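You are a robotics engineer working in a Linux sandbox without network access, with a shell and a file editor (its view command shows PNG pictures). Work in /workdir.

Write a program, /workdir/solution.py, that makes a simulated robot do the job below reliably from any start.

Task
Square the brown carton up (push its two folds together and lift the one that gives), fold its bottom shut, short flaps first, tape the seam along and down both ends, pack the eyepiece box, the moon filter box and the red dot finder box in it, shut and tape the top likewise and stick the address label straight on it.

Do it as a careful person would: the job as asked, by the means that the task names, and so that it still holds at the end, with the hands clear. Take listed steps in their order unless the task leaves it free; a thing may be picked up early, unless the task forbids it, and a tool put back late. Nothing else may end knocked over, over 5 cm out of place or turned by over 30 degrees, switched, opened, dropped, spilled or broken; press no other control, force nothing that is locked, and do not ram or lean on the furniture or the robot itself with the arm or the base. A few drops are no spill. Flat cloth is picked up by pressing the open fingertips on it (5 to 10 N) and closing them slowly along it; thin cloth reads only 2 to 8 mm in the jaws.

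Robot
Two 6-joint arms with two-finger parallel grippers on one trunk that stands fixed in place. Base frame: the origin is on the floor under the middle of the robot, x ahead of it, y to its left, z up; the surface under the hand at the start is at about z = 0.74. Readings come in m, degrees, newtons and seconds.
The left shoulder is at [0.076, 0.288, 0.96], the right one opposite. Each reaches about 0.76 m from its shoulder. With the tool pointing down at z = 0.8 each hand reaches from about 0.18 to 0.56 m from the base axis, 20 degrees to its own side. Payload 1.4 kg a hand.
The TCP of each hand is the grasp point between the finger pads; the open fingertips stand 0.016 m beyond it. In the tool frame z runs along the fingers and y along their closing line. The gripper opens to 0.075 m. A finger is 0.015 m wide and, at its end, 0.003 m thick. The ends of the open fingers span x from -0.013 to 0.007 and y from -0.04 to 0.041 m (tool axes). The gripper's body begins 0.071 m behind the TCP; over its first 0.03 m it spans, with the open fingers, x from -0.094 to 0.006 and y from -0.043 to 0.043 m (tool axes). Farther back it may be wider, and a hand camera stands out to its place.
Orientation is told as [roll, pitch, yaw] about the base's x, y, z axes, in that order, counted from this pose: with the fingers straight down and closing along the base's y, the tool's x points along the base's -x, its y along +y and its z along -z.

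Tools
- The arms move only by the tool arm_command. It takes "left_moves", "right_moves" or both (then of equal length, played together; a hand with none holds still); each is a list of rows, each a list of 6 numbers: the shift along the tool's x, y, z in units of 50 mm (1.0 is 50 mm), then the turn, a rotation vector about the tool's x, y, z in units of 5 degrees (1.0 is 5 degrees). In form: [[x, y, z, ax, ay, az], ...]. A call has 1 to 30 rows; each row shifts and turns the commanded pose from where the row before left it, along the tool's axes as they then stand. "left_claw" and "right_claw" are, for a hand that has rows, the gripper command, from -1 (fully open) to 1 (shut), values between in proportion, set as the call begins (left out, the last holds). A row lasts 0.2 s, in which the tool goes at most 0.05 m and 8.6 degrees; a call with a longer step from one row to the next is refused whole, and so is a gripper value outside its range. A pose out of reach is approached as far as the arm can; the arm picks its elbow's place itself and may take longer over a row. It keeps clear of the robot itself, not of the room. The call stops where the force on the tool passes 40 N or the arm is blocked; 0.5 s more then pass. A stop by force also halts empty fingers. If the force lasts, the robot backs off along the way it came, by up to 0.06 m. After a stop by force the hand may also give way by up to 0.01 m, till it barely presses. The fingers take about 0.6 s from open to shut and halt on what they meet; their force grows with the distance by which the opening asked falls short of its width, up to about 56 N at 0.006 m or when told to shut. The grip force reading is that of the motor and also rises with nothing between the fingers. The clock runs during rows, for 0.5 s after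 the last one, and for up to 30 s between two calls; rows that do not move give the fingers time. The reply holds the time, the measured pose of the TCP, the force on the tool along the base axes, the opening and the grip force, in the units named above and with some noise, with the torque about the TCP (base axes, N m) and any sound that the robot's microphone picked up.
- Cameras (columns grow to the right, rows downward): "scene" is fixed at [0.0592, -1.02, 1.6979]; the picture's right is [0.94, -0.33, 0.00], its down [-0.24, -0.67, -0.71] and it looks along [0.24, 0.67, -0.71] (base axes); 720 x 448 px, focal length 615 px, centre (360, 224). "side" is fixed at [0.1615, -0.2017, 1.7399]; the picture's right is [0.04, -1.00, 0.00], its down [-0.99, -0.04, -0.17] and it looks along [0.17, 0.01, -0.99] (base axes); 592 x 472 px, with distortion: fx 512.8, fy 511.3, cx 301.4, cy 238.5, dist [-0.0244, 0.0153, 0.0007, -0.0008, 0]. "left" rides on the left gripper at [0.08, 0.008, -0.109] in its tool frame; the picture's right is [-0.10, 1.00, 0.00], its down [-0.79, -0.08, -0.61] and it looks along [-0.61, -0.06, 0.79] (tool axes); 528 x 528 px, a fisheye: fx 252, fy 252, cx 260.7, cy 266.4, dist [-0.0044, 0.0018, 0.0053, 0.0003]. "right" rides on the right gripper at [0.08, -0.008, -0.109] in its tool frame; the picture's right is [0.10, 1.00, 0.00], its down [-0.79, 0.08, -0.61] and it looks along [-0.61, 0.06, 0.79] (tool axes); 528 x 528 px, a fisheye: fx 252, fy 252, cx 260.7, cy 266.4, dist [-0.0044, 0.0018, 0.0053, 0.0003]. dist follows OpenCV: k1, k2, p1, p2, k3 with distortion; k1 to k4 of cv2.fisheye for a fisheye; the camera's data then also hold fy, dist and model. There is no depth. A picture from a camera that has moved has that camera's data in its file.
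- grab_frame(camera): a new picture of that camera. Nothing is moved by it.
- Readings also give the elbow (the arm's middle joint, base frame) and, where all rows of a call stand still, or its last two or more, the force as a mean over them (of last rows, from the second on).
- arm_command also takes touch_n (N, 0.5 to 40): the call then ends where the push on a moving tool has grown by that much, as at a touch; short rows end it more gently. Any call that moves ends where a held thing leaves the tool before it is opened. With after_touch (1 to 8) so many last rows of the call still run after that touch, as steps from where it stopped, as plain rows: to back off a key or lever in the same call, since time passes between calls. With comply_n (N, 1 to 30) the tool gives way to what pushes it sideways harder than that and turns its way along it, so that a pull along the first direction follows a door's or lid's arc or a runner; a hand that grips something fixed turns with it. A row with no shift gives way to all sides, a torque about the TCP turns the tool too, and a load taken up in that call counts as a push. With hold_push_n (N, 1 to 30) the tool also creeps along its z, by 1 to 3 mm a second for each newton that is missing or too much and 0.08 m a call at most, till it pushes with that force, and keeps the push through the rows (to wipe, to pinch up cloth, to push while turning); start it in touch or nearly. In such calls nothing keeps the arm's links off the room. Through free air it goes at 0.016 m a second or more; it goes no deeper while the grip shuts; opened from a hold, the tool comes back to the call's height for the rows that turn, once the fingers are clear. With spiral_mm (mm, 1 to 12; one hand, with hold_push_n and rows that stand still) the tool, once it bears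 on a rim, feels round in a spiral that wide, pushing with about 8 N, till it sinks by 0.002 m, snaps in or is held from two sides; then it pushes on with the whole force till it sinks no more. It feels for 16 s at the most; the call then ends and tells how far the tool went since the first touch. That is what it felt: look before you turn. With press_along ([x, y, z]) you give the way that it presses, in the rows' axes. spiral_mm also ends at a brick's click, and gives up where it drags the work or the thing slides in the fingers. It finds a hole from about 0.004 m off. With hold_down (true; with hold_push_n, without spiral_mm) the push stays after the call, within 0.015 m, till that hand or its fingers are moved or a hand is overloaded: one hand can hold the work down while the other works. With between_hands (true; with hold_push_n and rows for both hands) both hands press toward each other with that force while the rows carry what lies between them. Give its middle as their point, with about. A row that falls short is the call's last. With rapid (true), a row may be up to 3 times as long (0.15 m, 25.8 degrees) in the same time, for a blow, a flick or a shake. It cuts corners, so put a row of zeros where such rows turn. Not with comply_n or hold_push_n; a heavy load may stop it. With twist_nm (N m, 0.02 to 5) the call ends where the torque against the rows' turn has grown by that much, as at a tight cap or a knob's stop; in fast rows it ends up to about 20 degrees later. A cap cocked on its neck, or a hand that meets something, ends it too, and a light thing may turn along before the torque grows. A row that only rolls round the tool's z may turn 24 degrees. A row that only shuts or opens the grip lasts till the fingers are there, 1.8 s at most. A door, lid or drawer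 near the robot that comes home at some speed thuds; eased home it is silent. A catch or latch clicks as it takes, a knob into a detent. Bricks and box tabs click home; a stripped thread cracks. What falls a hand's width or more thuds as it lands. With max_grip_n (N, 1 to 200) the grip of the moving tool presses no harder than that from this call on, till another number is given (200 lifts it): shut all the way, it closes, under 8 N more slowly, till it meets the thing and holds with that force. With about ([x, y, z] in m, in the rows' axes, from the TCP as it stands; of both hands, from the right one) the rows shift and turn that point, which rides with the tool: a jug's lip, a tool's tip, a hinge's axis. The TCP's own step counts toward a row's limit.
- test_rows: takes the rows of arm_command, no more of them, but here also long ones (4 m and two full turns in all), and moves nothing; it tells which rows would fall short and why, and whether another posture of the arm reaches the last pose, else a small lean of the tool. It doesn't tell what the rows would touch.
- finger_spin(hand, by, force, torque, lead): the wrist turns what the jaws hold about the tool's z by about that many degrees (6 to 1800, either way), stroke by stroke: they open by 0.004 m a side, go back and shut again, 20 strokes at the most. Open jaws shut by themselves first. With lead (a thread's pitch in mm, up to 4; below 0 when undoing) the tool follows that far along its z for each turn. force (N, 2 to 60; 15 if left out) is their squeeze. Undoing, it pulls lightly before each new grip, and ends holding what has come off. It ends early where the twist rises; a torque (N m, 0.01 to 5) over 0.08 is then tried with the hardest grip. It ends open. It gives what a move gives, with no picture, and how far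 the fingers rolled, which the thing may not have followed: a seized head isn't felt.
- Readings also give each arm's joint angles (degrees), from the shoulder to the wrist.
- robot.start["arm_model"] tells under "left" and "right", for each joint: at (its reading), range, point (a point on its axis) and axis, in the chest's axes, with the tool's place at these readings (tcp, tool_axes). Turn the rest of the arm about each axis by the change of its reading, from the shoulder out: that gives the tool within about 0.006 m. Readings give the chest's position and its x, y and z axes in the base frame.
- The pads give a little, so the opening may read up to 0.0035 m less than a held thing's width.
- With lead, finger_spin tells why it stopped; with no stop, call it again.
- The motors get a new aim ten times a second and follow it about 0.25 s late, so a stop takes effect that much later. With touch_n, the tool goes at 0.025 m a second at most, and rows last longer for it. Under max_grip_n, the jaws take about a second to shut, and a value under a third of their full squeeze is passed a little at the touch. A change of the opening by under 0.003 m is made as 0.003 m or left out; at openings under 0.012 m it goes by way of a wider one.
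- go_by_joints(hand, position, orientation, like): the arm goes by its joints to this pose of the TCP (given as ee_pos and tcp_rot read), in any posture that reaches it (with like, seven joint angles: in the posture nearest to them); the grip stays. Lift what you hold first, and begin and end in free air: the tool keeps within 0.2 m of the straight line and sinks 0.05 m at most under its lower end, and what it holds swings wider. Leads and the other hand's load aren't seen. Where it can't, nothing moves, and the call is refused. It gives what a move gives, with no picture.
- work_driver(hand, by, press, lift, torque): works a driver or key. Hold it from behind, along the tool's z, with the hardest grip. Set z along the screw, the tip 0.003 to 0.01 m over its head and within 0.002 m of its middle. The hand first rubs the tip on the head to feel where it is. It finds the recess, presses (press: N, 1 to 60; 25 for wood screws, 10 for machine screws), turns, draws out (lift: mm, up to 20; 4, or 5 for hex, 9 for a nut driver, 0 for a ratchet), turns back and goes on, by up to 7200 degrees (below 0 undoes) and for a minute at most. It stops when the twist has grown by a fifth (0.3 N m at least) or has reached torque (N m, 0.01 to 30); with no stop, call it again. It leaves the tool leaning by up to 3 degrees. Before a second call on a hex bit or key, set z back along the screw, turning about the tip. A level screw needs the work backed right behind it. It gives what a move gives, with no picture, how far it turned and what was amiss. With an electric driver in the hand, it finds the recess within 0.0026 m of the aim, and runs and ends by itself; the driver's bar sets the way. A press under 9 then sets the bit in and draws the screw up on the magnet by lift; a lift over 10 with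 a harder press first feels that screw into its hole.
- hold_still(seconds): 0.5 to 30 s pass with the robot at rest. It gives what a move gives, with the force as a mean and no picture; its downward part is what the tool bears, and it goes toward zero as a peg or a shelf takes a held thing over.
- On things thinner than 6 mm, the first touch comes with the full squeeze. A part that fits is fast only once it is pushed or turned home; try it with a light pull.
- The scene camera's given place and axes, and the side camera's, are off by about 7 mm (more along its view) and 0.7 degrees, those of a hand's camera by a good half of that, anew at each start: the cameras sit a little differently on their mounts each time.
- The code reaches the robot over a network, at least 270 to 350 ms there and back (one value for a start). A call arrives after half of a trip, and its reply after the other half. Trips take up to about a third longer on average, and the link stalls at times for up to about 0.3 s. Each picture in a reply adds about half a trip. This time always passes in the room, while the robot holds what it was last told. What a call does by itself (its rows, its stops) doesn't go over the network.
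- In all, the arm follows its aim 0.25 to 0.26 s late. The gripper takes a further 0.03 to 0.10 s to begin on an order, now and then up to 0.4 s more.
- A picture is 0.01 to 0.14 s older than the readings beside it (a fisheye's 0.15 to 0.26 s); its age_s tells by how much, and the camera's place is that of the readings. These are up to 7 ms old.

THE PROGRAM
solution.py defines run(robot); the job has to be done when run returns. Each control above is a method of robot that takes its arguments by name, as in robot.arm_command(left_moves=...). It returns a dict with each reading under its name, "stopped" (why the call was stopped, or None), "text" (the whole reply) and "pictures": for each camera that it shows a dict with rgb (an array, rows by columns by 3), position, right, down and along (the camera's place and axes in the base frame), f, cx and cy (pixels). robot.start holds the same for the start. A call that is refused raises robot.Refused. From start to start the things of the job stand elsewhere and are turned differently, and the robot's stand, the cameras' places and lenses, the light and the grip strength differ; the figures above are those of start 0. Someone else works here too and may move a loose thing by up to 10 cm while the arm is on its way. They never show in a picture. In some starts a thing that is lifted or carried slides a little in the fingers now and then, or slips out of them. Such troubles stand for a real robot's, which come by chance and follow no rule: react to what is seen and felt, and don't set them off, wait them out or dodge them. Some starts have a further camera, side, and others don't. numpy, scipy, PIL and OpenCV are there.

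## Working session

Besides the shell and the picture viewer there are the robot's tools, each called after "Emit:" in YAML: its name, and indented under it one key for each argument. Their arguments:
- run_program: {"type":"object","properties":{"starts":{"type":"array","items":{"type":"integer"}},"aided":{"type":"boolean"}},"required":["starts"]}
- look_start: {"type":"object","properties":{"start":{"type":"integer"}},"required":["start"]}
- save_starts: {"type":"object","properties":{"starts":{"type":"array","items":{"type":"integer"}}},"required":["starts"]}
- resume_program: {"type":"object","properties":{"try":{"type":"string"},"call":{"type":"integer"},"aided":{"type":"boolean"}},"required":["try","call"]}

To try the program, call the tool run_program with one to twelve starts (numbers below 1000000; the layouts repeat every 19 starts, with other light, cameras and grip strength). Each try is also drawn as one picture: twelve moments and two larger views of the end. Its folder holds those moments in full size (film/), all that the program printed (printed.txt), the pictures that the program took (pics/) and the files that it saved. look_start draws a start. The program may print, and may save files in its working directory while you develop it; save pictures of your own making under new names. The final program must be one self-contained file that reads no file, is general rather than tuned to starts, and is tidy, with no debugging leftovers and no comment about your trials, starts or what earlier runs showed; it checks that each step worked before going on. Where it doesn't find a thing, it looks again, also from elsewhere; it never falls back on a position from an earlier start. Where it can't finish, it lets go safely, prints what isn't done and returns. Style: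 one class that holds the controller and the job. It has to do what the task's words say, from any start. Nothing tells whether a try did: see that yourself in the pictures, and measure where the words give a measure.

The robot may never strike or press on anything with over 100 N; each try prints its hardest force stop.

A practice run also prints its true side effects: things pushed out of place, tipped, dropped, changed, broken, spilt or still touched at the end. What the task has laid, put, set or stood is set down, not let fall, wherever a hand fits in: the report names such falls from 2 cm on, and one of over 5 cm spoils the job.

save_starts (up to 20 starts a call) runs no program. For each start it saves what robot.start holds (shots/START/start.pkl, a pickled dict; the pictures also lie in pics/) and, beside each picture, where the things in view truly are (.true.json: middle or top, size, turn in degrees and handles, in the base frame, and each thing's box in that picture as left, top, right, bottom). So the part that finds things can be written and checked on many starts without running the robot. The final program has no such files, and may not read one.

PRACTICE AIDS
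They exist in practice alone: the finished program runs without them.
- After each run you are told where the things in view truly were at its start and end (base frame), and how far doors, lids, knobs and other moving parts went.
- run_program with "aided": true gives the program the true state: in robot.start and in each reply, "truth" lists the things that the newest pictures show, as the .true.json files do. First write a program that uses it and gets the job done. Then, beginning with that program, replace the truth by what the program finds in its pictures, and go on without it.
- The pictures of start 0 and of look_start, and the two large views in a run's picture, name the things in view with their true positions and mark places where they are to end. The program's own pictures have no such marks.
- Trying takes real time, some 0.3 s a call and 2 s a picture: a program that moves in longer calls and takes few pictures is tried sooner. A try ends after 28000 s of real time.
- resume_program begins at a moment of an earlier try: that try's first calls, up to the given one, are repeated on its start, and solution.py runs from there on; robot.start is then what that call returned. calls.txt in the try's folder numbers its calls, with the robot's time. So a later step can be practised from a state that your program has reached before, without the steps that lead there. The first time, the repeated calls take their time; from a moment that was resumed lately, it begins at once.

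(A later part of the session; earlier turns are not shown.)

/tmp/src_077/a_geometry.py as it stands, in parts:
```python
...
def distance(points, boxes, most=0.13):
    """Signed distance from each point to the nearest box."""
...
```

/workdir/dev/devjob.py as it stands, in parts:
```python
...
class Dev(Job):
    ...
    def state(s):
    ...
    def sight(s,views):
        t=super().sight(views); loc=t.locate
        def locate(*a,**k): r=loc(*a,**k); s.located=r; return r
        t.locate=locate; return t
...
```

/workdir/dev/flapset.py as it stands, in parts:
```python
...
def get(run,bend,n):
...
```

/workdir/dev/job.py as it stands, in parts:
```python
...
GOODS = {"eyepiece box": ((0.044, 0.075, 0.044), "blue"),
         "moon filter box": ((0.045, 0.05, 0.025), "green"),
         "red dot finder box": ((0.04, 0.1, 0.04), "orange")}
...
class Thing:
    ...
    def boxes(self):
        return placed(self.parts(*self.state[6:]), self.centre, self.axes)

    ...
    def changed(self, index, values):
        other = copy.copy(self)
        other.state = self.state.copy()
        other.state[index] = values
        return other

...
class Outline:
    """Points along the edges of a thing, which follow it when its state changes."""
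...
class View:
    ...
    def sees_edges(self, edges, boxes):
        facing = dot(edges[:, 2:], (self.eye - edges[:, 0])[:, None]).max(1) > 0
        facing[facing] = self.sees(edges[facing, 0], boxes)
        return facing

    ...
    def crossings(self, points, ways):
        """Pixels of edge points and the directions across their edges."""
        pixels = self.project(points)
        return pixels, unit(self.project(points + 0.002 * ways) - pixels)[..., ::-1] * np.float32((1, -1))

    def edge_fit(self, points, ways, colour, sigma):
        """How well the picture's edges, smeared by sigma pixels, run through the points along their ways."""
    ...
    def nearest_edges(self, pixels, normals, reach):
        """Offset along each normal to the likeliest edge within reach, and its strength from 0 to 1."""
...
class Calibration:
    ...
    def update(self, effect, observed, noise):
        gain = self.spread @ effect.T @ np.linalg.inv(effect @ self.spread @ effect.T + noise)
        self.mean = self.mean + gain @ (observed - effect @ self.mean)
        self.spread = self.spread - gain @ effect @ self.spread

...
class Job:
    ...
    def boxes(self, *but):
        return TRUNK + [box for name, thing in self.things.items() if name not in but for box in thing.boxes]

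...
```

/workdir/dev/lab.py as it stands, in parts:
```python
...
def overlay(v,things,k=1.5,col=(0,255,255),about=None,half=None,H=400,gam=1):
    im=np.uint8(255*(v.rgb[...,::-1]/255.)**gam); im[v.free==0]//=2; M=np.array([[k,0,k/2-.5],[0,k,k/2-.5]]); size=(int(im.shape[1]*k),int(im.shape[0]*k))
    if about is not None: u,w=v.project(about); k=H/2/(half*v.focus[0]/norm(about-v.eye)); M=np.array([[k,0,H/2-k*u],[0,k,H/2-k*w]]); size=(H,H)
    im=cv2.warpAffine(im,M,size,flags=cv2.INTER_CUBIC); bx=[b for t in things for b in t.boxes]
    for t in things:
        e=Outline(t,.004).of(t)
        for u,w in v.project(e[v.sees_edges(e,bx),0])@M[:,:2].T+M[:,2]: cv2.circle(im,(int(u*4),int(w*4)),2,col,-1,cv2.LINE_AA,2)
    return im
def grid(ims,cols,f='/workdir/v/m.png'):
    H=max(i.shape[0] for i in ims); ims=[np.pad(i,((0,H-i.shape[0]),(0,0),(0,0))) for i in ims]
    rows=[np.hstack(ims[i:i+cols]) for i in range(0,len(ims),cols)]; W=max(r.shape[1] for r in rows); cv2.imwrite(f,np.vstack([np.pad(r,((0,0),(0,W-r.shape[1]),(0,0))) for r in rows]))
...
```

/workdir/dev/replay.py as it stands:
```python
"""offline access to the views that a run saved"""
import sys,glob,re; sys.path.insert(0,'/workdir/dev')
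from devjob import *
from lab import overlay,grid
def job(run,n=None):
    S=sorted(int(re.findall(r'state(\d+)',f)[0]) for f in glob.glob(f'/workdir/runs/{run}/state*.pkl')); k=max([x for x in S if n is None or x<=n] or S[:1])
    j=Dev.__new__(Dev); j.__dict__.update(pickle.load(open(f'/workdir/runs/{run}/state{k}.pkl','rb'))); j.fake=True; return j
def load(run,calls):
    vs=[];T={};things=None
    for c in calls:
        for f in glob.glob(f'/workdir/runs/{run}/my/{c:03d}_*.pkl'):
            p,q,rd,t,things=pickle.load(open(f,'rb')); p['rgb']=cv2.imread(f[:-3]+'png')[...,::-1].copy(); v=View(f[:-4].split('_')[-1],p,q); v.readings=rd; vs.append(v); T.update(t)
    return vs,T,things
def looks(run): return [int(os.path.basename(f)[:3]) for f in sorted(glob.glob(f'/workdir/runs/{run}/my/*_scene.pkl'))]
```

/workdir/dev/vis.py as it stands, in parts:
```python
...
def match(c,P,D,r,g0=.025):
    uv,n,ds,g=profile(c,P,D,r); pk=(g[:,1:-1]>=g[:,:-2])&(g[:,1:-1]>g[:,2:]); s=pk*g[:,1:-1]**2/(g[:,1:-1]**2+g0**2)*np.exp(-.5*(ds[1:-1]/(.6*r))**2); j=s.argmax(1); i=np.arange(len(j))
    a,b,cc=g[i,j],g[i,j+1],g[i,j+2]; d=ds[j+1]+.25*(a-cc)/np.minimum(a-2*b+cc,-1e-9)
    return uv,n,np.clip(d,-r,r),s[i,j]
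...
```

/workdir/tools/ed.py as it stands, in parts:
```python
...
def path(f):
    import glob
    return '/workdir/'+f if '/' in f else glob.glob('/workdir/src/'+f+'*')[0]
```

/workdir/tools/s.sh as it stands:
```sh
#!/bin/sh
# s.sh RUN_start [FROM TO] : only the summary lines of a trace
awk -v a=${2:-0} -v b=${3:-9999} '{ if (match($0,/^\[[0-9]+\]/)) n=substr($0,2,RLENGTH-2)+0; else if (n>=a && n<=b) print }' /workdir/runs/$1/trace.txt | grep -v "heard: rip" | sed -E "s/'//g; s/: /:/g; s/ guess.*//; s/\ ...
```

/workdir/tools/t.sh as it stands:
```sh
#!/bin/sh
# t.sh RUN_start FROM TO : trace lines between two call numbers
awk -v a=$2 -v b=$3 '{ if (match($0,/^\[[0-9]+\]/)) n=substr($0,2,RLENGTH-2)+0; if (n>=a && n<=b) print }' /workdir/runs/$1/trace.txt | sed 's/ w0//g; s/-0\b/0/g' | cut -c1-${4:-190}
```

View /workdir/v/m.png

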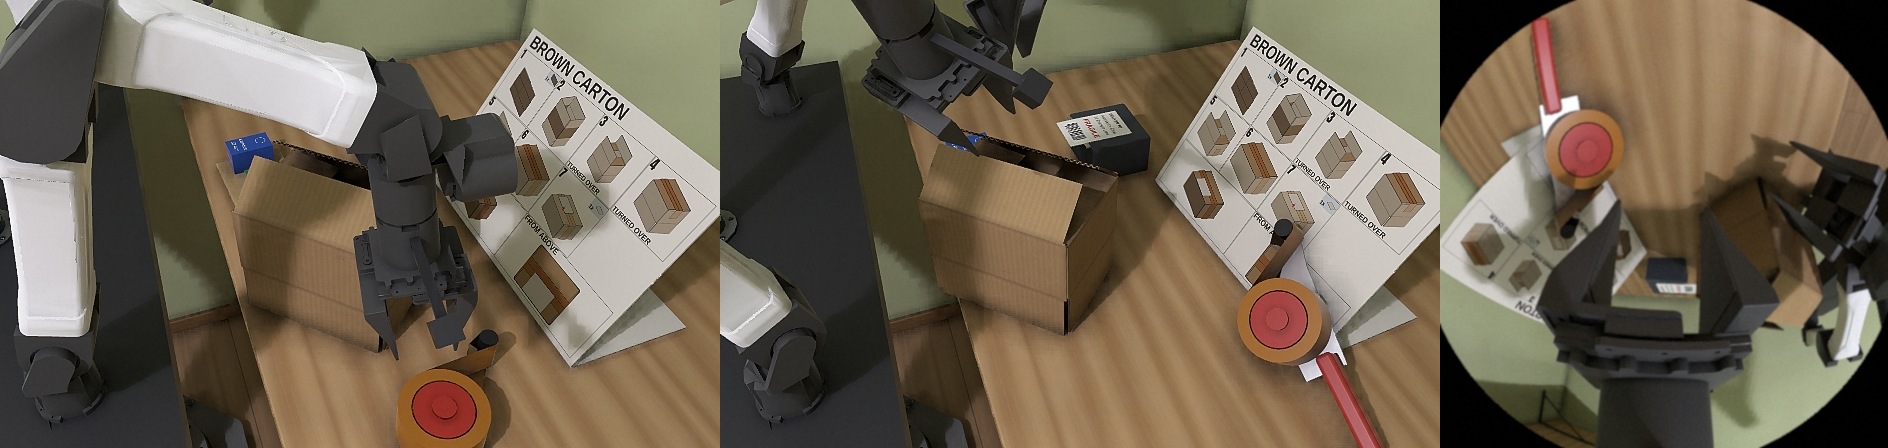

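```bash
cd /workdir && tools/s.sh 078_start128 230 400; tools/t.sh 078_start128 272 296 230; tail -20 runs/078_start128/trace.txt | grep -v "^\[" | head -30
```

```text
 > heard:snap
 234 put rinf/t10a-180c-0
 track 245 sc64 at 361,-112,866 y133 err -0,1,0 y-0.9 W89/88 fl 89,90,89,90 {lB:91, fB:90, bB:90, rB:90}
 taped 79,75,72,76,69,68,72,74,73,74
== 245 5 t=498 
 swing to 475,-100,818 y-90
 245 swing l1.0/t54a124c-168 r1.6/t54a-90c-161
 track 265 sc59,23 at 470,-100,818 y-89 err -0,-0,-0 y-0.8 W90/88 fl 0,0,0,0 {lB:90, fB:90, bB:90, rB:90}
== 265 6 t=559 
 265 stand_ l3.6/t28a-0c-0 r0.3/t18a150c-120
 track 280 sc62,26 at 359,-90,793 y115 err 1,-0,1 y-0.1 W92/88 fl 1,0,3,0 {lB:90, fB:90, bB:90, rB:90}
== 280 7 t=617 
 find 283 eyep sc72 at 377,157,771 y-2 err 1,-6,0 y-0.2
 283 park r0.4/t18a150c-106
 284 take l6.8/t30a90c90
 stayed True 289 eyep sc73 at 377,157,771 y-2 err 1,-6,0 y-0.2 aim 2,4 y1
 > stopped in row 3 (left hand):the force on the tool passed its limit at 47 N (the readings are from after the stop); the command
Traceback (most recent call last):
 File "/workdir/dev/devjob.py", line 118, in stow
 try:super().stow(name)
 ~~~~~~~~~~~~^^^^^^
 File "/workdir/dev/job.py", line 2122, in stow
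 self.lower_in(name)
 ~~~~~~~~~~~~~^^^^^^
 File "/workdir/dev/job.py", line 2097, in lower_in
 self.restage(name, costs)
 ~~~~~~~~~~~~^^^^^^^^^^^^^
 File "/workdir/dev/job.py", line 2072, in restage
 self.take(name, LEFT, self.box_ways([box, there], leans), box.state[6], force=35)
 ~~~~~~~~~^^^^^^^^^^^^^^^^^^^^^^^^^^^^^^^^^^^^^^^^^^^^^^^^^^^^^^^^^^^^^^^^^^^^^^^^
 File "/workdir/dev/job.py", line 1989, in take
 self.settle({reach:around})
 ~~~~~~~~~~~^^^^^^^^^^^^^^^^^
 File "/workdir/dev/job.py", line 1471, in settle
 raise Unfinished("a hand did not get to its place")
job.Unfinished:a hand did not get to its place

During handling of the above exception, another exception occurred:

Traceback (most recent call last):
 File "/workdir/dev/devjob.py", line 192, in go
 if not s.do(*S[i]):s.note(fUNFINISHED {i} {S[i][0]}); return False
 ~~~~^^^^^^^
 File "/workdir/dev/job.py", line 2403, in do
 step()
 ~~~~^^
 File "/workdir/dev/devjob.py", line 121, in stow
 s.note(f" stowed {s.n} {name[:3]} sc{s.located[1]*100:.0f} seen {mm(s.packed[-1][:2]) if s.packed else } true {mm(((vec(*t[centre
 ^^^^^^^^^
AttributeError:Dev object has no attribute located

CRASH 8:AttributeError("Dev object has no attribute located") at stow:121 < do:2403 < go:192
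[272] 608 close_ |l 432,-58,912 e1,-3,23 F-2,0,7 w3 |r 327,-399,1028 e2,2,-2 F1,2,0 
[273] 609 close_ |l 432,-58,912 e4,-2,31 F0,1,10 w3 |r 327,-399,1028 e2,2,-2 F1,0,0 
[274] 610 close_ |l 431,-58,911 e6,-3,42 F0,2,14 w3 |r 327,-399,1028 e2,2,-2 F1,1,0 
[275] 612 grip |l 426,-56,886 e1,0,16 F0,0,1 w45 |r 327,-399,1028 e2,2,-2 F1,1,1 
[276] 614 stand_ |l 424,-53,912 e-2,4,-11 F-2,1,-2 w45 |r 327,-399,1028 e2,2,-2 F0,0,0 
[277] 617 travel |l 361,4,1016 e2,-3,1 F1,-1,0 w45 |r 303,-146,1019 e-2,0,-3 F1,0,0 
  track 280 sc62,26 at 359,-90,793 y115 err 1,0,1 y0.1 W92/88 fl 1,0,3,0 {'lB': 90, 'fB': 90, 'bB': 90, 'rB': 90} guess -1,0,0 y0
== 280 7 t=617 cpu=229 wall=981 mem=436/158
[281] 621 travel |l 399,250,923 e4,3,4 F-1,0,0 w45 |r 303,-146,1019 e-2,0,-3 F1,0,1 
  find 283 eyep sc72 at 377,157,771 y-2 err 1,-6,0 y0.2
  283 park r0.4/t18a150c-106
[284] 627 travel |l 399,250,923 e4,3,4 F0,1,0 w45 |r 327,-399,1026 e-2,3,-4 F-1,0,-2 
  284 take l6.8/t30a90c90
[285] 629 travel |l 374,178,857 e-3,1,0 F2,-1,0 w56 |r 328,-399,1026 e-2,3,-4 F-1,0,-2 
[286] 630 close_ |l 374,177,857 e-3,1,0 F2,1,1 w56 |r 328,-399,1026 e-2,3,-4 F-1,0,0 
[287] 631 close_ |l 376,177,858 e-7,2,3 F-2,1,1 w56 |r 328,-400,1026 e-2,3,-4 F0,0,-1 
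  stayed True 289 eyep sc73 at 377,157,771 y-2 err 1,-6,0 y0.2 aim 2,4 y1
[290] 634 take |l 382,177,831 e2,-4,28 F-5,3,15 w56 |r 328,-400,1026 e-2,3,-4 F-1,0,-1 
[291] 635 close_ |l 382,177,830 e3,-5,39 F-7,6,25 w55 |r 328,-400,1027 e-2,3,-4 F-2,0,-1 
[292] 637 close_ |l 377,177,831 e0,-8,68 F0,0,1 w56 |r 328,-399,1027 e-2,3,-4 F0,0,0 
     > stopped in row 3 (left hand): the force on the tool passed its limit at 47 N (the readings are from after the stop); the commanded pose is now the measured one
[293] 639 close_ |l 361,186,770 e-17,2,9 F-9,2,13 w55 |r 328,-399,1027 e0,0,0 F0,-1,-1 eyepi=362,161,771,-176,0 moon =301,165,761,-178,0
Traceback (most recent call last):
  File "/workdir/dev/devjob.py", line 118, in stow
    try: super().stow(name)
         ~~~~~~~~~~~~^^^^^^
  File "/workdir/dev/job.py", line 2122, in stow
    self.lower_in(name)
    ~~~~~~~~~~~~~^^^^^^
  File "/workdir/dev/job.py", line 2097, in lower_in
    self.restage(name, costs)
    ~~~~~~~~~~~~^^^^^^^^^^^^^
  File "/workdir/dev/job.py", line 2072, in restage
    self.take(name, LEFT, self.box_ways([box, there], leans), box.state[6], force=35)
    ~~~~~~~~~^^^^^^^^^^^^^^^^^^^^^^^^^^^^^^^^^^^^^^^^^^^^^^^^^^^^^^^^^^^^^^^^^^^^^^^^
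  File "/workdir/dev/job.py", line 1989, in take
    self.settle({reach: around})
    ~~~~~~~~~~~^^^^^^^^^^^^^^^^^
  File "/workdir/dev/job.py", line 1471, in settle
    raise Unfinished("a hand did not get to its place")
job.Unfinished: a hand did not get to its place

During handling of the above exception, another exception occurred:

Traceback (most recent call last):
  File "/workdir/dev/devjob.py", line 192, in go
    if not s.do(*S[i]): s.note(f'UNFINISHED {i} {S[i][0]}'); return False
           ~~~~^^^^^^^
  File "/workdir/dev/job.py", line 2403, in do
    step()
    ~~~~^^
  File "/workdir/dev/devjob.py", line 121, in stow
    s.note(f"  stowed {s.n} {name[:3]} sc{s.located[1]*100:.0f} seen {mm(s.packed[-1][:2]) if s.packed else ''} true {mm(((vec(*t['centre'])-c)@A)[:2])} z{(t['centre'][2]-TABLE)*1000:.0f} y{wrapped(t['yaw']-yaw,90):.0f} t{t.get('t
                                          ^^^^^^^^^
AttributeError: 'Dev' object has no attribute 'located'

CRASH 8: AttributeError("'Dev' object has no attribute 'located'") at stow:121 < do:2403 < go:192
    ~~~~~~~~~~~^^^^^^^^^^^^^^^^^
  File "/workdir/dev/job.py", line 1471, in settle
    raise Unfinished("a hand did not get to its place")
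job.Unfinished: a hand did not get to its place

During handling of the above exception, another exception occurred:

Traceback (most recent call last):
  File "/workdir/dev/devjob.py", line 192, in go
    if not s.do(*S[i]): s.note(f'UNFINISHED {i} {S[i][0]}'); return False
           ~~~~^^^^^^^
  File "/workdir/dev/job.py", line 2403, in do
    step()
    ~~~~^^
  File "/workdir/dev/devjob.py", line 121, in stow
    s.note(f"  stowed {s.n} {name[:3]} sc{s.located[1]*100:.0f} seen {mm(s.packed[-1][:2]) if s.packed else ''} true {mm(((vec(*t['centre'])-c)@A)[:2])} z{(t['centre'][2]-TABLE)*1000:.0f} y{wrapped(t['yaw']-yaw,90):.0f} t{t.get('tilt',0)}")
                                          ^^^^^^^^^
AttributeError: 'Dev' object has no attribute 'located'

CRASH 8: AttributeError("'Dev' object has no attribute 'located'") at stow:121 < do:2403 < go:192
```

```bash
cd /workdir && cat /tmp/o0 /tmp/o1; python - <<'E'
import sys; sys.path.insert(0,'dev')
from devjob import *
L=pickle.load(open('dev/layouts.pkl','rb'))
for i in range(19):
    t=L[i]; n=list(GOODS); print(i,[round(distance(t[a].points,t[b].boxes).min()*1000) for a,b in itertools.combinations(n,2)],end=' ')
for p in (0,1): print(len(pickle.load(open(f'/tmp/flap{p}.pkl','rb'))))
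E
sed -n 95,203p src/a_geometry.py
```

```text
0 [25, 98, 27] 1 [25, 98, 27] 2 [26, 98, 27] 3 [26, 98, 28] 4 [25, 98, 27] 5 [25, 97, 27] 6 [25, 98, 27] 7 [26, 98, 28] 8 [25, 98, 28] 9 [25, 97, 27] 10 [26, 98, 28] 11 [26, 99, 28] 12 [26, 99, 28] 13 [26, 98, 27] 14 [26, 98, 28] 15 [25, 97, 27] 16 [25, 97, 28] 17 [25, 98, 27] 18 [26, 99, 28] 42
41
        result |= (enter < leave) & (enter < 1) & (leave > 0)
    return result


# ---------------------------------------------------------------- the arms

JOINT_RANGE = np.radians([[-148, 173], [-88, 118], [21.5, 169], [-88, 88], [2, 178], [-118, 118]])
JOINT_STIFFNESS = vec(80, 80, 80, 10, 10, 10)
UPPER_ARM, FOREARM, FOREARM_KINK = 0.264, 0.2522, np.radians(13.75)
TOOL_DOWN = np.diag([-1.0, 1.0, -1.0])
TIP = 0.016
OPEN = 0.075

Arm = namedtuple("Arm", "tcp axes pivots spindles")


def forward(hand, joints):
    """The tool's pose and each joint's place and axis, for one or many sets of joint angles."""
    side = SIDE[hand]
    q = np.moveaxis(joints, -1, 0)[..., None]
    out = X * np.cos(q[0]) - side * Y * np.sin(q[0])
    across = cross(Z, out)

    def pitched(angle):
        return out * np.sin(angle) + Z * np.cos(angle)

    base = vec(0.06, 0.3 * side, 0.96) + 0 * out
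    shoulder = base + 0.02 * out
    elbow = shoulder + UPPER_ARM * pitched(q[1])
    wrist = elbow + FOREARM * pitched(q[1] + q[2] - FOREARM_KINK)
    link = pitched(q[1] + q[2] + q[3])
    head = wrist + 0.074 * link
    z = link * np.sin(q[4]) - side * across * np.cos(q[4])
    unrolled = cross(across, link)
    x = unrolled * np.cos(q[5]) - side * cross(z, unrolled) * np.sin(q[5])
    return Arm(head + 0.1663 * z + 0.044 * x, np.stack([x, cross(z, x), z], -1),
               np.stack([base, shoulder, elbow, wrist, head, head], -2),
               np.stack([-side * Z + 0 * out, across, across, across, -side * unrolled, -side * z], -2))


def inverse(hand, tcp, axes):
    """Joint angles for one or many tool poses; NaN where the arm is too short."""
    side = SIDE[hand]
    x, z = axes[..., 0], axes[..., 2]
    head = tcp - 0.1663 * z - 0.044 * x - vec(0.06, 0.3 * side, 0.96)
    out = unit(head * vec(1, 1, 0))
    across = cross(Z, out)
    pitch = (np.arctan2(dot(z, out), z[..., 2]) + 1) % (2 * np.pi) - 1
    reach, rise = dot(head, out) - 0.02 - 0.074 * np.sin(pitch), head[..., 2] - 0.074 * np.cos(pitch)
    with np.errstate(invalid="ignore"):
        bend = np.arccos((reach ** 2 + rise ** 2 - UPPER_ARM ** 2 - FOREARM ** 2) / (2 * UPPER_ARM * FOREARM))
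    lift = np.arctan2(reach, rise) - np.arctan2(FOREARM * np.sin(bend), UPPER_ARM + FOREARM * np.cos(bend))
    unrolled = cross(across, out * np.sin(pitch)[..., None] + Z * np.cos(pitch)[..., None])
    return np.stack([-side * np.arctan2(out[..., 1], out[..., 0]), lift, bend + FOREARM_KINK,
                     pitch - lift - bend - FOREARM_KINK, np.arccos(np.clip(-side * dot(z, across), -1, 1)),
                     -side * np.arctan2(dot(x, cross(z, unrolled)), dot(x, unrolled))], -1)


def leeway(joints):
    """Degrees to the nearest joint limit; that of the elbow keeps it from being stretched."""
    room = np.minimum(joints - JOINT_RANGE[:, 0], JOINT_RANGE[:, 1] - joints)
    return np.degrees(np.nan_to_num(room.min(-1), nan=-1))


def levers(arm, point):
    """How fast a point on the hand moves with each joint."""
    return cross(arm.spindles, point[..., None, :] - arm.pivots)


def fingertip(axes, way, width=0.0):
    """The fingertips' foremost point along a way, from the TCP."""
    corners = [(x, y * (width / 2 + 0.003), TIP) for x in (-0.013, 0.007) for y in (-1, 1)]
    corners = vec(*corners) @ np.swapaxes(axes, -1, -2)
    weight = np.exp(corners @ unit(way) / 0.0007)[..., None]
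    return (weight * corners).sum(-2) / weight.sum(-2)


@lru_cache(64)
def hand_spheres(hand, width):
    """Spheres (x, y, z, radius; tool frame) that fill the fingers, the gripper's body and the camera."""
    spheres = []
    for depth, count in ((0.08, 2), (0.18, 3), (0.3, 3), (0.45, 4), (0.62, 4), (0.8, 5), (1.0, 5)):
        radius = 0.0015 + 0.0115 * depth
        for x, side in itertools.product(np.linspace(0.007 - radius, -0.007 - 0.080 * depth ** 1.25, count), (-1, 1)):
            spheres.append((x, side * (width / 2 + radius), 0.0145 - 0.0725 * depth, min(radius, 0.013 + 0.05 * x)))
    spheres += [(x, y, -0.074, 0.014) for x in np.linspace(-0.008, -0.081, 4) for y in np.linspace(-0.034, 0.034, 4)]
    spheres += [(-0.044, 0, z, 0.03) for z in (-0.1, -0.135, -0.17)]
    spheres += [(x, 0.008 * SIDE[hand], -0.113, 0.011) for x in np.linspace(0.005, 0.065, 6)]
    return vec(*spheres, (0.088, 0.008 * SIDE[hand], -0.117, 0.019))


def arm_spheres(hand, joints, tool):
    """Centres and radii of spheres that fill the whole arm, with the given ones on its tool."""
    arm = forward(hand, joints)
    base, shoulder, elbow, wrist, head, _ = np.moveaxis(arm.pivots, -2, 0)
    across, outward = arm.spindles[..., 1, :], SIDE[hand] * arm.spindles[..., 4, :]
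    knee = elbow + 0.058 * cross(unit(wrist - elbow), across) + 0.014 * unit(wrist - elbow)
    hinge = (elbow + knee) / 2 + 0.02 * unit(wrist - elbow)
    links = [(head + 0.045 * outward, head + 0.072 * outward, 2, 0.034), (wrist, head + 0.05 * outward, 2, 0.036),
             (knee, wrist, 7, 0.04), (hinge - 0.04 * across, hinge + 0.04 * across, 2, 0.05), (shoulder, elbow, 6, 0.045),
             (base - 0.045 * Z, base - 0.09 * Z, 2, 0.055)]
    centres = [start[..., None, :] + np.arange(count)[:, None] / (count - 1) * (end - start)[..., None, :] for start, end, count, _ in links]
    radii = [np.full(count, radius) for _, _, count, radius in links]
    carried = arm.tcp[..., None, :] + tool[:, :3] @ np.swapaxes(arm.axes, -1, -2)
    return np.concatenate([carried] + centres, -2), np.concatenate([tool[:, 3]] + radii)


TRUNK = [block((0.03, 0, 0.8175), (0.284, 0.864, 0.079)), block((-0.045, 0, 1.3), (0.06, 0.06, 0.9))]
```

```bash
cd /workdir && python - <<'E'
import sys; sys.path.insert(0,'dev')
from replay import *
for d in sorted(glob.glob('runs/07[2-8]_*')):
    if not os.path.exists(d+'/trace.txt'): continue
    run=os.path.basename(d); L=open(d+'/trace.txt').read().split('\n'); o=[]
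    for l in L:
        m=re.match(r'== (\d+) (2|7) ',l)
        if m:
            n=int(m[1]); T={}
            for c in (n-2,n-1,n):
                for f in glob.glob(f'{d}/my/{c:03d}_*.pkl'): T.update(pickle.load(open(f,'rb'))[3])
            w='bottom' if m[2]=='2' else 'top'
            o.append(w[0]+':'+','.join(f"{T[k]['now']:.1f}" for k in sorted(T) if 'flap' in k and w in k and k[0] in 'fb'))
    if o: print(run[:3],run[9:],*o,end=' | ')
E
echo; for p in 0 1; do python -c "import pickle;print(len(pickle.load(open('/tmp/flap$p.pkl','rb'))))"; done
```

```text
072 0 b:1.4,0.2 t:1.1,0.0 | 072 1 b:1.4,0.1 | 072 17 b:1.1,0.1 t:1.2,1.4 | 072 2 b:-0.8,0.8 t:0.9,-0.5 | 072 7 b:1.4,0.1 t:1.2,1.5 | 074 0 b:1.1,0.2 t:1.2,-0.3 | 074 1 b:0.9,0.4 t:1.2,0.5 | 074 12 b:1.0,0.4 t:1.3,1.3 | 074 2 b:-0.3,0.2 t:1.1,-0.6 | 074 7 b:1.5,0.4 t:6.3,-0.3 | 074 8 b:-0.9,0.1 t:1.2,0.0 | 075 115 b:1.2,0.2 | 075 117 b:1.3,0.4 t:1.3,1.4 | 075 118 b:-0.6,0.3 t:1.1,-0.6 | 075 119 b:1.2,0.1 t:1.2,0.7 | 075 121 b:1.3,0.2 | 075 123 b:0.9,0.1 t:1.2,0.5 | 075 124 b:1.5,0.2 t:1.2,1.3 | 076 127 b:1.5,0.3 t:1.3,1.2 | 076 130 b:0.7,0.2 t:1.3,0.8 | 076 132 b:1.2,1.0 t:1.2,0.5 | 077 125 b:1.0,0.1 t:1.1,-0.4 | 077 127 b:1.1,0.2 t:1.3,1.1 | 077 129 b:1.5,0.1 t:7.2,1.4 | 077 134 b:1.1,0.3 t:0.6,-0.1 | 077 140 b:1.2,0.2 t:1.2,0.7 | 078 127 b:1.2,0.1 t:1.2,1.5 | 078 128 b:1.4,0.1 t:1.3,1.4 | 078 129 b:1.4,0.2 t:1.3,1.4 | 078 133 b:0.9,0.2 t:1.2,0.2 | 078 135 b:-0.6,0.5 | 078 136 b:1.5,0.5 t:1.2,1.5 | 078 137 b:1.2,0.3 t:1.3,1.2 | 078 138 b:1.4,0.1 t:1.3,0.8 | 078 139 b:1.5,0.1 t:0.7,1.3 | 078 141 b:1.5,0.5 | 078 142 b:1.0,0.5 t:1.3,0.4 | 078 143 b:1.1,0.1 | 
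71
69
```

```bash
cd /workdir && for r in 074_start7 077_start129; do echo $r; a=$(grep "^== .* 5 t" runs/$r/trace.txt | awk '{print $2}'); b=$(grep "^== .* 7 t" runs/$r/trace.txt | awk '{print $2}'); tools/t.sh $r $a $b 220 | grep -E "bT=|stand_|swing to|track|==|close_" | cut -c1-200; done
```

```text
074_start7
[470] 904 travel |l 526,15,997 e-1,-2,-6 F-3,0,-1 |r 450,-319,939 e-2,4,-5 F0,0,0 bT=6
  track 473 sc60,18 at 518,-137,818 y-81 err -4,0,0 y0.2 W89/91 fl 0,0,0,0 {'lB': 92, 'fB': 90, 'bB': 90, 'rB': 90, 'bT': 6} guess -2,3,0 y-1
== 473 6 t=904 cpu=145 wall=1136
  473 stand_ l4.1/t35a-0c0 r0.4/t27a-150c78
[479] 942 stand_ |l 516,37,907 e3,-3,-1 F2,-2,1 w3 |r 329,-397,1028 e3,2,-1 F1,0,0 C=520,35,793,-26,90 fT=0 lB=90
[484] 948 stand_ |l 506,44,925 e-3,0,-13 F-1,2,-2 w44 |r 329,-397,1028 e3,2,-1 F0,0,0 
  track 488 sc63,25 at 484,-31,793 y153 err -1,3,1 y0.6 W90/91 fl 1,3,4,0 {'lB': 90, 'fB': 90, 'bB': 90, 'rB': 90, 'bT': 6} guess 4,-1,0 y-2
== 488 7 t=950 cpu=164 wall=1184
077_start129
[249] 521 close_ |l 268,-78,882 e3,-1,3 F-1,0,0 |r 453,-313,888 e0,1,2 F-1,0,1 
[250] 522 close_ |l 266,-78,880 e1,1,-6 F2,-1,0 |r 449,-314,886 e4,2,0 F2,-1,0 
[251] 524 close_ |l 268,-81,887 e0,3,-10 F1,-1,1 |r 447,-314,888 e0,4,-3 F-2,0,-2 
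[264] 546 swing |l 520,-40,908 e-1,-1,-16 F0,0,-2 |r 491,-340,860 e1,2,2 F0,2,1 C=447,-174,866,-98,90 bT=7
  track 272 sc31,18,40,26,25,16,35,52 at 516,-188,866 y82 err -7,-1,0 y0.2 W88/88 fl 89,90,89,90 {'bT': 7, 'lB': 92, 'fB': 90, 'bB': 90, 'rB': 90} guess 41,-8,48 y172
  track 277 sc51 at 517,-188,866 y82 err -6,-1,0 y0.2 W89/88 fl 89,90,88,90 {'bT': 7, 'lB': 92, 'fB': 90, 'bB': 90, 'rB': 90} guess 1,0,0 y0
  swing to 380,-195,866 y125
[279] 590 close_ |l 543,-35,866 e2,-1,5 F0,0,1 |r 498,-334,877 e3,0,5 F-1,0,0 
  track 291 sc53 at 386,-192,866 y123 err -6,-2,0 y-1.0 W89/88 fl 89,90,89,90 {'bT': 7, 'lB': 92, 'fB': 90, 'bB': 90, 'rB': 90} guess 6,3,0 y-2
  track 296 sc51 at 387,-192,866 y123 err -5,-2,0 y-1.1 W89/88 fl 87,90,88,90 {'bT': 7, 'lB': 92, 'fB': 90, 'bB': 90, 'rB': 90} guess 1,0,0 y0
  swing to 475,-200,818 y-90
[298] 637 close_ |l 268,-87,883 e-1,-3,4 F1,0,1 |r 434,-335,898 e3,0,5 F0,1,0 
  track 315 sc56,17 at 478,-198,818 y-90 err -6,0,0 y0.6 W90/88 fl 0,0,0,0 {'bT': 7, 'lB': 91, 'fB': 90, 'bB': 90, 'rB': 90} guess 3,2,0 y0
== 315 6 t=662 cpu=149 wall=827 mem=695
  315 stand_ l3.5/t42a-0c0 r0.2/t18a150c-120
[317] 684 close_ |l 323,-196,903 e-3,2,-1 F-1,0,0 w45 |r 331,-398,1029 e2,4,-1 F1,1,1 
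[318] 686 close_ |l 372,-198,903 e-2,0,6 F-1,3,2 w45 |r 331,-398,1029 e2,4,-1 F2,1,1 
[319] 687 close_ |l 372,-197,903 e0,-1,7 F0,2,1 w45 |r 330,-398,1029 e2,4,-1 F1,0,1 
[320] 688 close_ |l 372,-197,899 e1,-3,7 F-1,-1,1 w45 |r 330,-398,1029 e2,4,-1 F1,0,2 
[322] 696 stand_ |l 415,-168,907 e1,-1,5 F-3,3,0 w3 |r 330,-398,1029 e2,4,-1 F1,1,1 C=421,-165,793,-75,90 fT=1
[323] 697 close_ |l 416,-169,905 e3,-3,17 F0,0,6 w3 |r 330,-398,1029 e2,4,-1 F1,0,-1 
[324] 699 close_ |l 414,-171,906 e4,-2,22 F0,0,7 w3 |r 330,-398,1029 e2,4,-1 F1,0,0 
[325] 700 close_ |l 416,-172,905 e6,-5,27 F1,2,8 w3 |r 330,-398,1029 e2,4,-1 F0,0,1 C=422,-168,792,-75,90
[327] 704 stand_ |l 410,-166,922 e0,1,-15 F0,1,0 w45 |r 330,-398,1029 e2,4,-1 F0,0,1 
  track 331 sc53,28 at 345,-191,793 y105 err -4,-1,0 y0.4 W90/88 fl 2,0,2,0 {'bT': 7, 'lB': 90, 'fB': 90, 'bB': 90, 'rB': 90} guess 5,-1,0 y0
== 331 7 t=707 cpu=163 wall=871 mem=695
```

```bash
cd /workdir && sleep 420; cat > /tmp/g3.py <<'E'
import pickle,numpy as np
R=sum((pickle.load(open(f'/tmp/flap{p}.pkl','rb')) for p in (0,1)),[]); print(len(R))
wide=np.arange(112,-12,-2.5)
rows=[]
for r in R:
    for i,f in enumerate(r['flaps']):
        v=r['vals']; ok=(wide<=v[0]+1)&(wide>=v[-1]-1)
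        c=r['curves'][i]; o=r['own'][i]
        rows.append((r['case'],f,r['true'][i],r['guess'],r['located'][i],r['A'][i],r['B'][i],wide[ok][c[ok].argmax()],wide[ok][o[ok].argmax()],wide[c.argmax()],wide[o.argmax()],r['sc']))
M=np.array([x[2:] for x in rows])
for k,n in enumerate('guess located A B curve own widecurve wideown'.split(),1):
    e=M[:,k]-M[:,0]; print(n,'med',np.median(abs(e)).round(1),'>6',(abs(e)>6).sum(),'>12',(abs(e)>12).sum(),'of',len(e))
for x in rows:
    if max(abs(x[5]-x[2]),abs(x[6]-x[2]),abs(x[8]-x[2]))>9: print(x[0],x[1],np.round(x[2:-1]),round(x[-1],2))
E
python /tmp/g3.py
```

```text
297Traceback (most recent call last):
  File "/tmp/g3.py", line 9, in <module>
    rows.append((r['case'],f,r['true'][i],r['guess'],r['located'][i],r['A'][i],r['B'][i],wide[ok][c[ok].argmax()],wide[ok][o[ok].argmax()],wide[c.argmax()],wide[o.argmax()],r['sc']))
                                                                                                  ~~~~~~~~~~~~^^
ValueError: attempt to get argmax of an empty sequence
```

```bash
cd /workdir && sed -i "s/ok=(wide<=v\[0\]+1)&(wide>=v\[-1\]-1)/ok=(wide<=max(v[0],0)+1)\&(wide>=v[-1]-1)/" /tmp/g3.py && python /tmp/g3.py
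```

```text
297
guess med 2.2 >6 45 >12 13 of 372
located med 0.8 >6 30 >12 12 of 372
A med 0.9 >6 15 >12 11 of 372
B med 0.8 >6 13 >12 10 of 372
curve med 1.5 >6 17 >12 11 of 372
own med 1.5 >6 21 >12 14 of 372
widecurve med 1.5 >6 23 >12 16 of 372
wideown med 1.6 >6 27 >12 18 of 372
('076_start127', 125, 139) 3 [25. 58. 57. 11. 11. 12. 12. 87. 12.] 0.47
('076_start127', 204, 220) 1 [86. 59. 60. 37. 44. 44. 40. 92. 92.] 0.5
('076_start127', 204, 220) 3 [77. 59. 59. 57. 57. 57. 37. 82. 82.] 0.5
('077_start134', 632, 652) 3 [88. 93. 95. 99. 99. 97. 97. 97. 97.] 0.59
('078_start135', 61, 73) 0 [ -1. -21. -20. -44. -45.  -0.  -0.   2.   2.] 0.59
('078_start135', 61, 73) 2 [-31. -21. -28. -36. -32.  -0.  -0. 104. 104.] 0.59
('078_start138', 400, 418) 3 [89. 78. 79. 87. 87. 74. 74. 87. 87.] 0.58
('078_start141', 59, 75) 1 [56. 53. 54. 22. 22. 24.  2. 24.  2.] 0.56
('078_start141', 140, 158) 1 [112.  95.  94.  87.  87.  87.  87. 110. 110.] 0.54
('078_start141', 140, 158) 3 [ -2.  95.  96.  89.  89.  87.  87. -10. -10.] 0.54
('074_start1', 61, 78) 1 [57. 57. 58. 57. 58. 60. 40. 60. 40.] 0.68
('074_start2', 102, 122) 3 [ 86.  96.  97. 100.  88.  87.  87.  87.  87.] 0.55
('074_start8', 379, 398) 3 [90. 93. 90. 89. 89. 90. 54. 90. 54.] 0.64
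('077_start127', 444, 460) 1 [105.  79.  82.  84.  84.  84.  64. 100. 100.] 0.61
('077_start134', 111, 127) 1 [55. 56. 55. 55. 55. 57. 32. 57. 32.] 0.58
('078_start135', 102, 113) 2 [-31. -16. -19. -31. -31.  -8.  -6.  92.  92.] 0.5
('078_start141', 99, 111) 0 [ -2. -18. -21. -24. -24.  -0.  -0.  -0.  -0.] 0.46
('078_start141', 99, 111) 2 [-27. -18. -16. -41. -41. -10.  -6. 107.  47.] 0.46
```

```bash
cd /workdir && cat > /tmp/g4.py <<'E'
import sys; sys.path.insert(0,'/workdir/dev')
from flapset import *
j,vs,g,flaps,vals,truth,T=get('078_start141',59,75)
s=Job.sight(j,vs); others=j.boxes('carton','table'); spread=np.r_[ON_TABLE,0,0,5,[3]*8]
c0,sc=s.locate([g],(0.035,0.035,10),spread,others,2); print(sc,c0.state)
ims=[]
for a in (55,22):
    k=copy.copy(s); (b,),sc=k.fit([c0.changed(8,a)],[spread],others,keep=True); print(a,sc,b.state[6:11],k.errors)
    ims+=[overlay(v,[b],about=b.centre+.07*Z,half=.15,H=500,gam=.7) for v in k.views]
    out=Outline(b,.012); e=out.of(b); own=e[out.owner==5]
    for v in k.views:
        seen=own[v.sees_edges(own,b.boxes+others)]; p,n=v.crossings(seen[:,0],seen[:,1]); print(len(seen),v.edge_fit(seen[:,0],seen[:,1],None,2).round(1),v.nearest_edges(p,n,3)[1].round(1))
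grid(ims,3)
E
python /tmp/g4.py
```

```text
0.5566666514852716 [  0.411  -0.123   0.866 132.962   0.      0.     86.456   1.444  53.756  -0.121   0.947   3.007  -0.004   0.739   1.342]
55 [np.float64(0.5431033916960633)] [87.828  1.839 55.639 -0.14   0.446] [ 0.003  0.01  -0.003  0.045  0.064  0.058  0.003  0.009  0.011  0.022 -0.095  0.103  0.002  0.012 -0.016 -0.008  0.002  0.015]
32 [-0.  -0.3 -0.  -0.4  0.  -0.  -0.3 -0.2 -0.2 -0.4 -0.2 -0.2  0.  -0.3 -0.2 -0.4  0.  -0.1 -0.3 -0.3 -0.2 -0.4 -0.3 -0.4  0.4  0.4 -0.  -0.3  0.  -0.  -0.1  0.3] [0.1 0.  0.  0.1 0.2 0.  0.  0.2 0.2 0.  0.  0.  0.  0.  0.  0.1 0.2 0.1 0.  0.2 0.1 0.  0.  0.  0.8 1.  0.  0.1 0.6 0.7 0.5 0.5]
28 [ 0.2  0.1 -0.5 -0.4 -0.2 -0.4 -0.1 -0.1 -0.1 -0.1 -0.2 -0.2 -0.1 -0.4  0.   0.2 -0.1  0.1  0.  -0.1 -0.3 -0.2  1.  -0.6  0.3  0.4  0.1  0.1] [0.2 0.6 0.  0.  0.3 0.1 0.2 0.4 0.3 0.4 0.  0.3 0.2 0.  0.4 0.4 0.2 0.6 0.3 0.4 0.  0.  1.  0.2 0.9 0.7 0.6 0.7]
23 [ 0.7  0.3  0.2 -0.2  0.   0.1  0.5  0.2  0.5  0.9  0.5  0.5  0.1  0.3  0.1  0.6  0.5  0.9  0.5  0.3  0.3  0.4 -0. ] [0.9 0.6 0.5 1.  0.4 0.5 0.4 0.4 0.5 1.  1.  1.  1.  1.  1.  1.  1.  1.  1.  1.  1.  1.  0. ]
22 [np.float64(0.5344401384332679)] [87.833  1.902 21.494 -0.221  1.001] [ 0.003  0.01  -0.003  0.045  0.064  0.058  0.003  0.009  0.011  0.022 -0.095  0.103  0.002  0.012 -0.016 -0.008  0.002  0.015]
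36 [ 0.1  0.1 -0.  -0.  -0.1  0.1  0.  -0.   0.2 -0.  -0.1 -0.   0.1  0.1  0.  -0.1 -0.  -0.1 -0.1 -0.   0.2  0.2 -0.1  0.1  0.2  0.6  0.5 -0.2  0.6  0.6  0.1  0.1  0.2  0.2 -0.2 -0.1] [0.7 0.  0.1 0.1 0.  0.  0.1 0.  0.  0.  0.  0.  0.4 0.  0.1 0.  0.  0.  0.  0.  0.  0.  0.  0.  0.9 0.5 1.  0.4 0.9 0.7 0.1 0.9 0.3 0.7 0.2 0.1]
30 [ 0.2 -0.2  0.5  0.3 -0.5 -0.  -0.2  0.   0.2  0.1 -0.2  0.3  0.3 -0.8  0.2  0.1 -0.1  0.6  0.1  0.   0.5 -0.  -0.2  0.4 -0.4  0.2  0.6  0.6  0.2  0.1] [0.  0.3 0.7 0.2 0.  0.  0.2 0.  0.2 0.2 0.  0.1 0.  0.  0.5 0.4 0.5 0.7 0.5 0.7 0.7 0.1 0.  0.4 0.  0.  1.  0.5 0.3 0. ]
21 [ 0.  -0.2  0.2  0.2 -0.1 -0.1 -0.  -0.4  0.  -0.1  0.1  0.1  0.  -0.1  0.1 -0.5 -0.   0.2 -0.2  0.1  0.3] [0.  0.  0.2 0.9 0.4 0.8 0.1 0.1 0.1 0.1 0.8 0.8 0.9 0.2 0.7 0.  0.5 0.1 0.  0.1 0.9]
```

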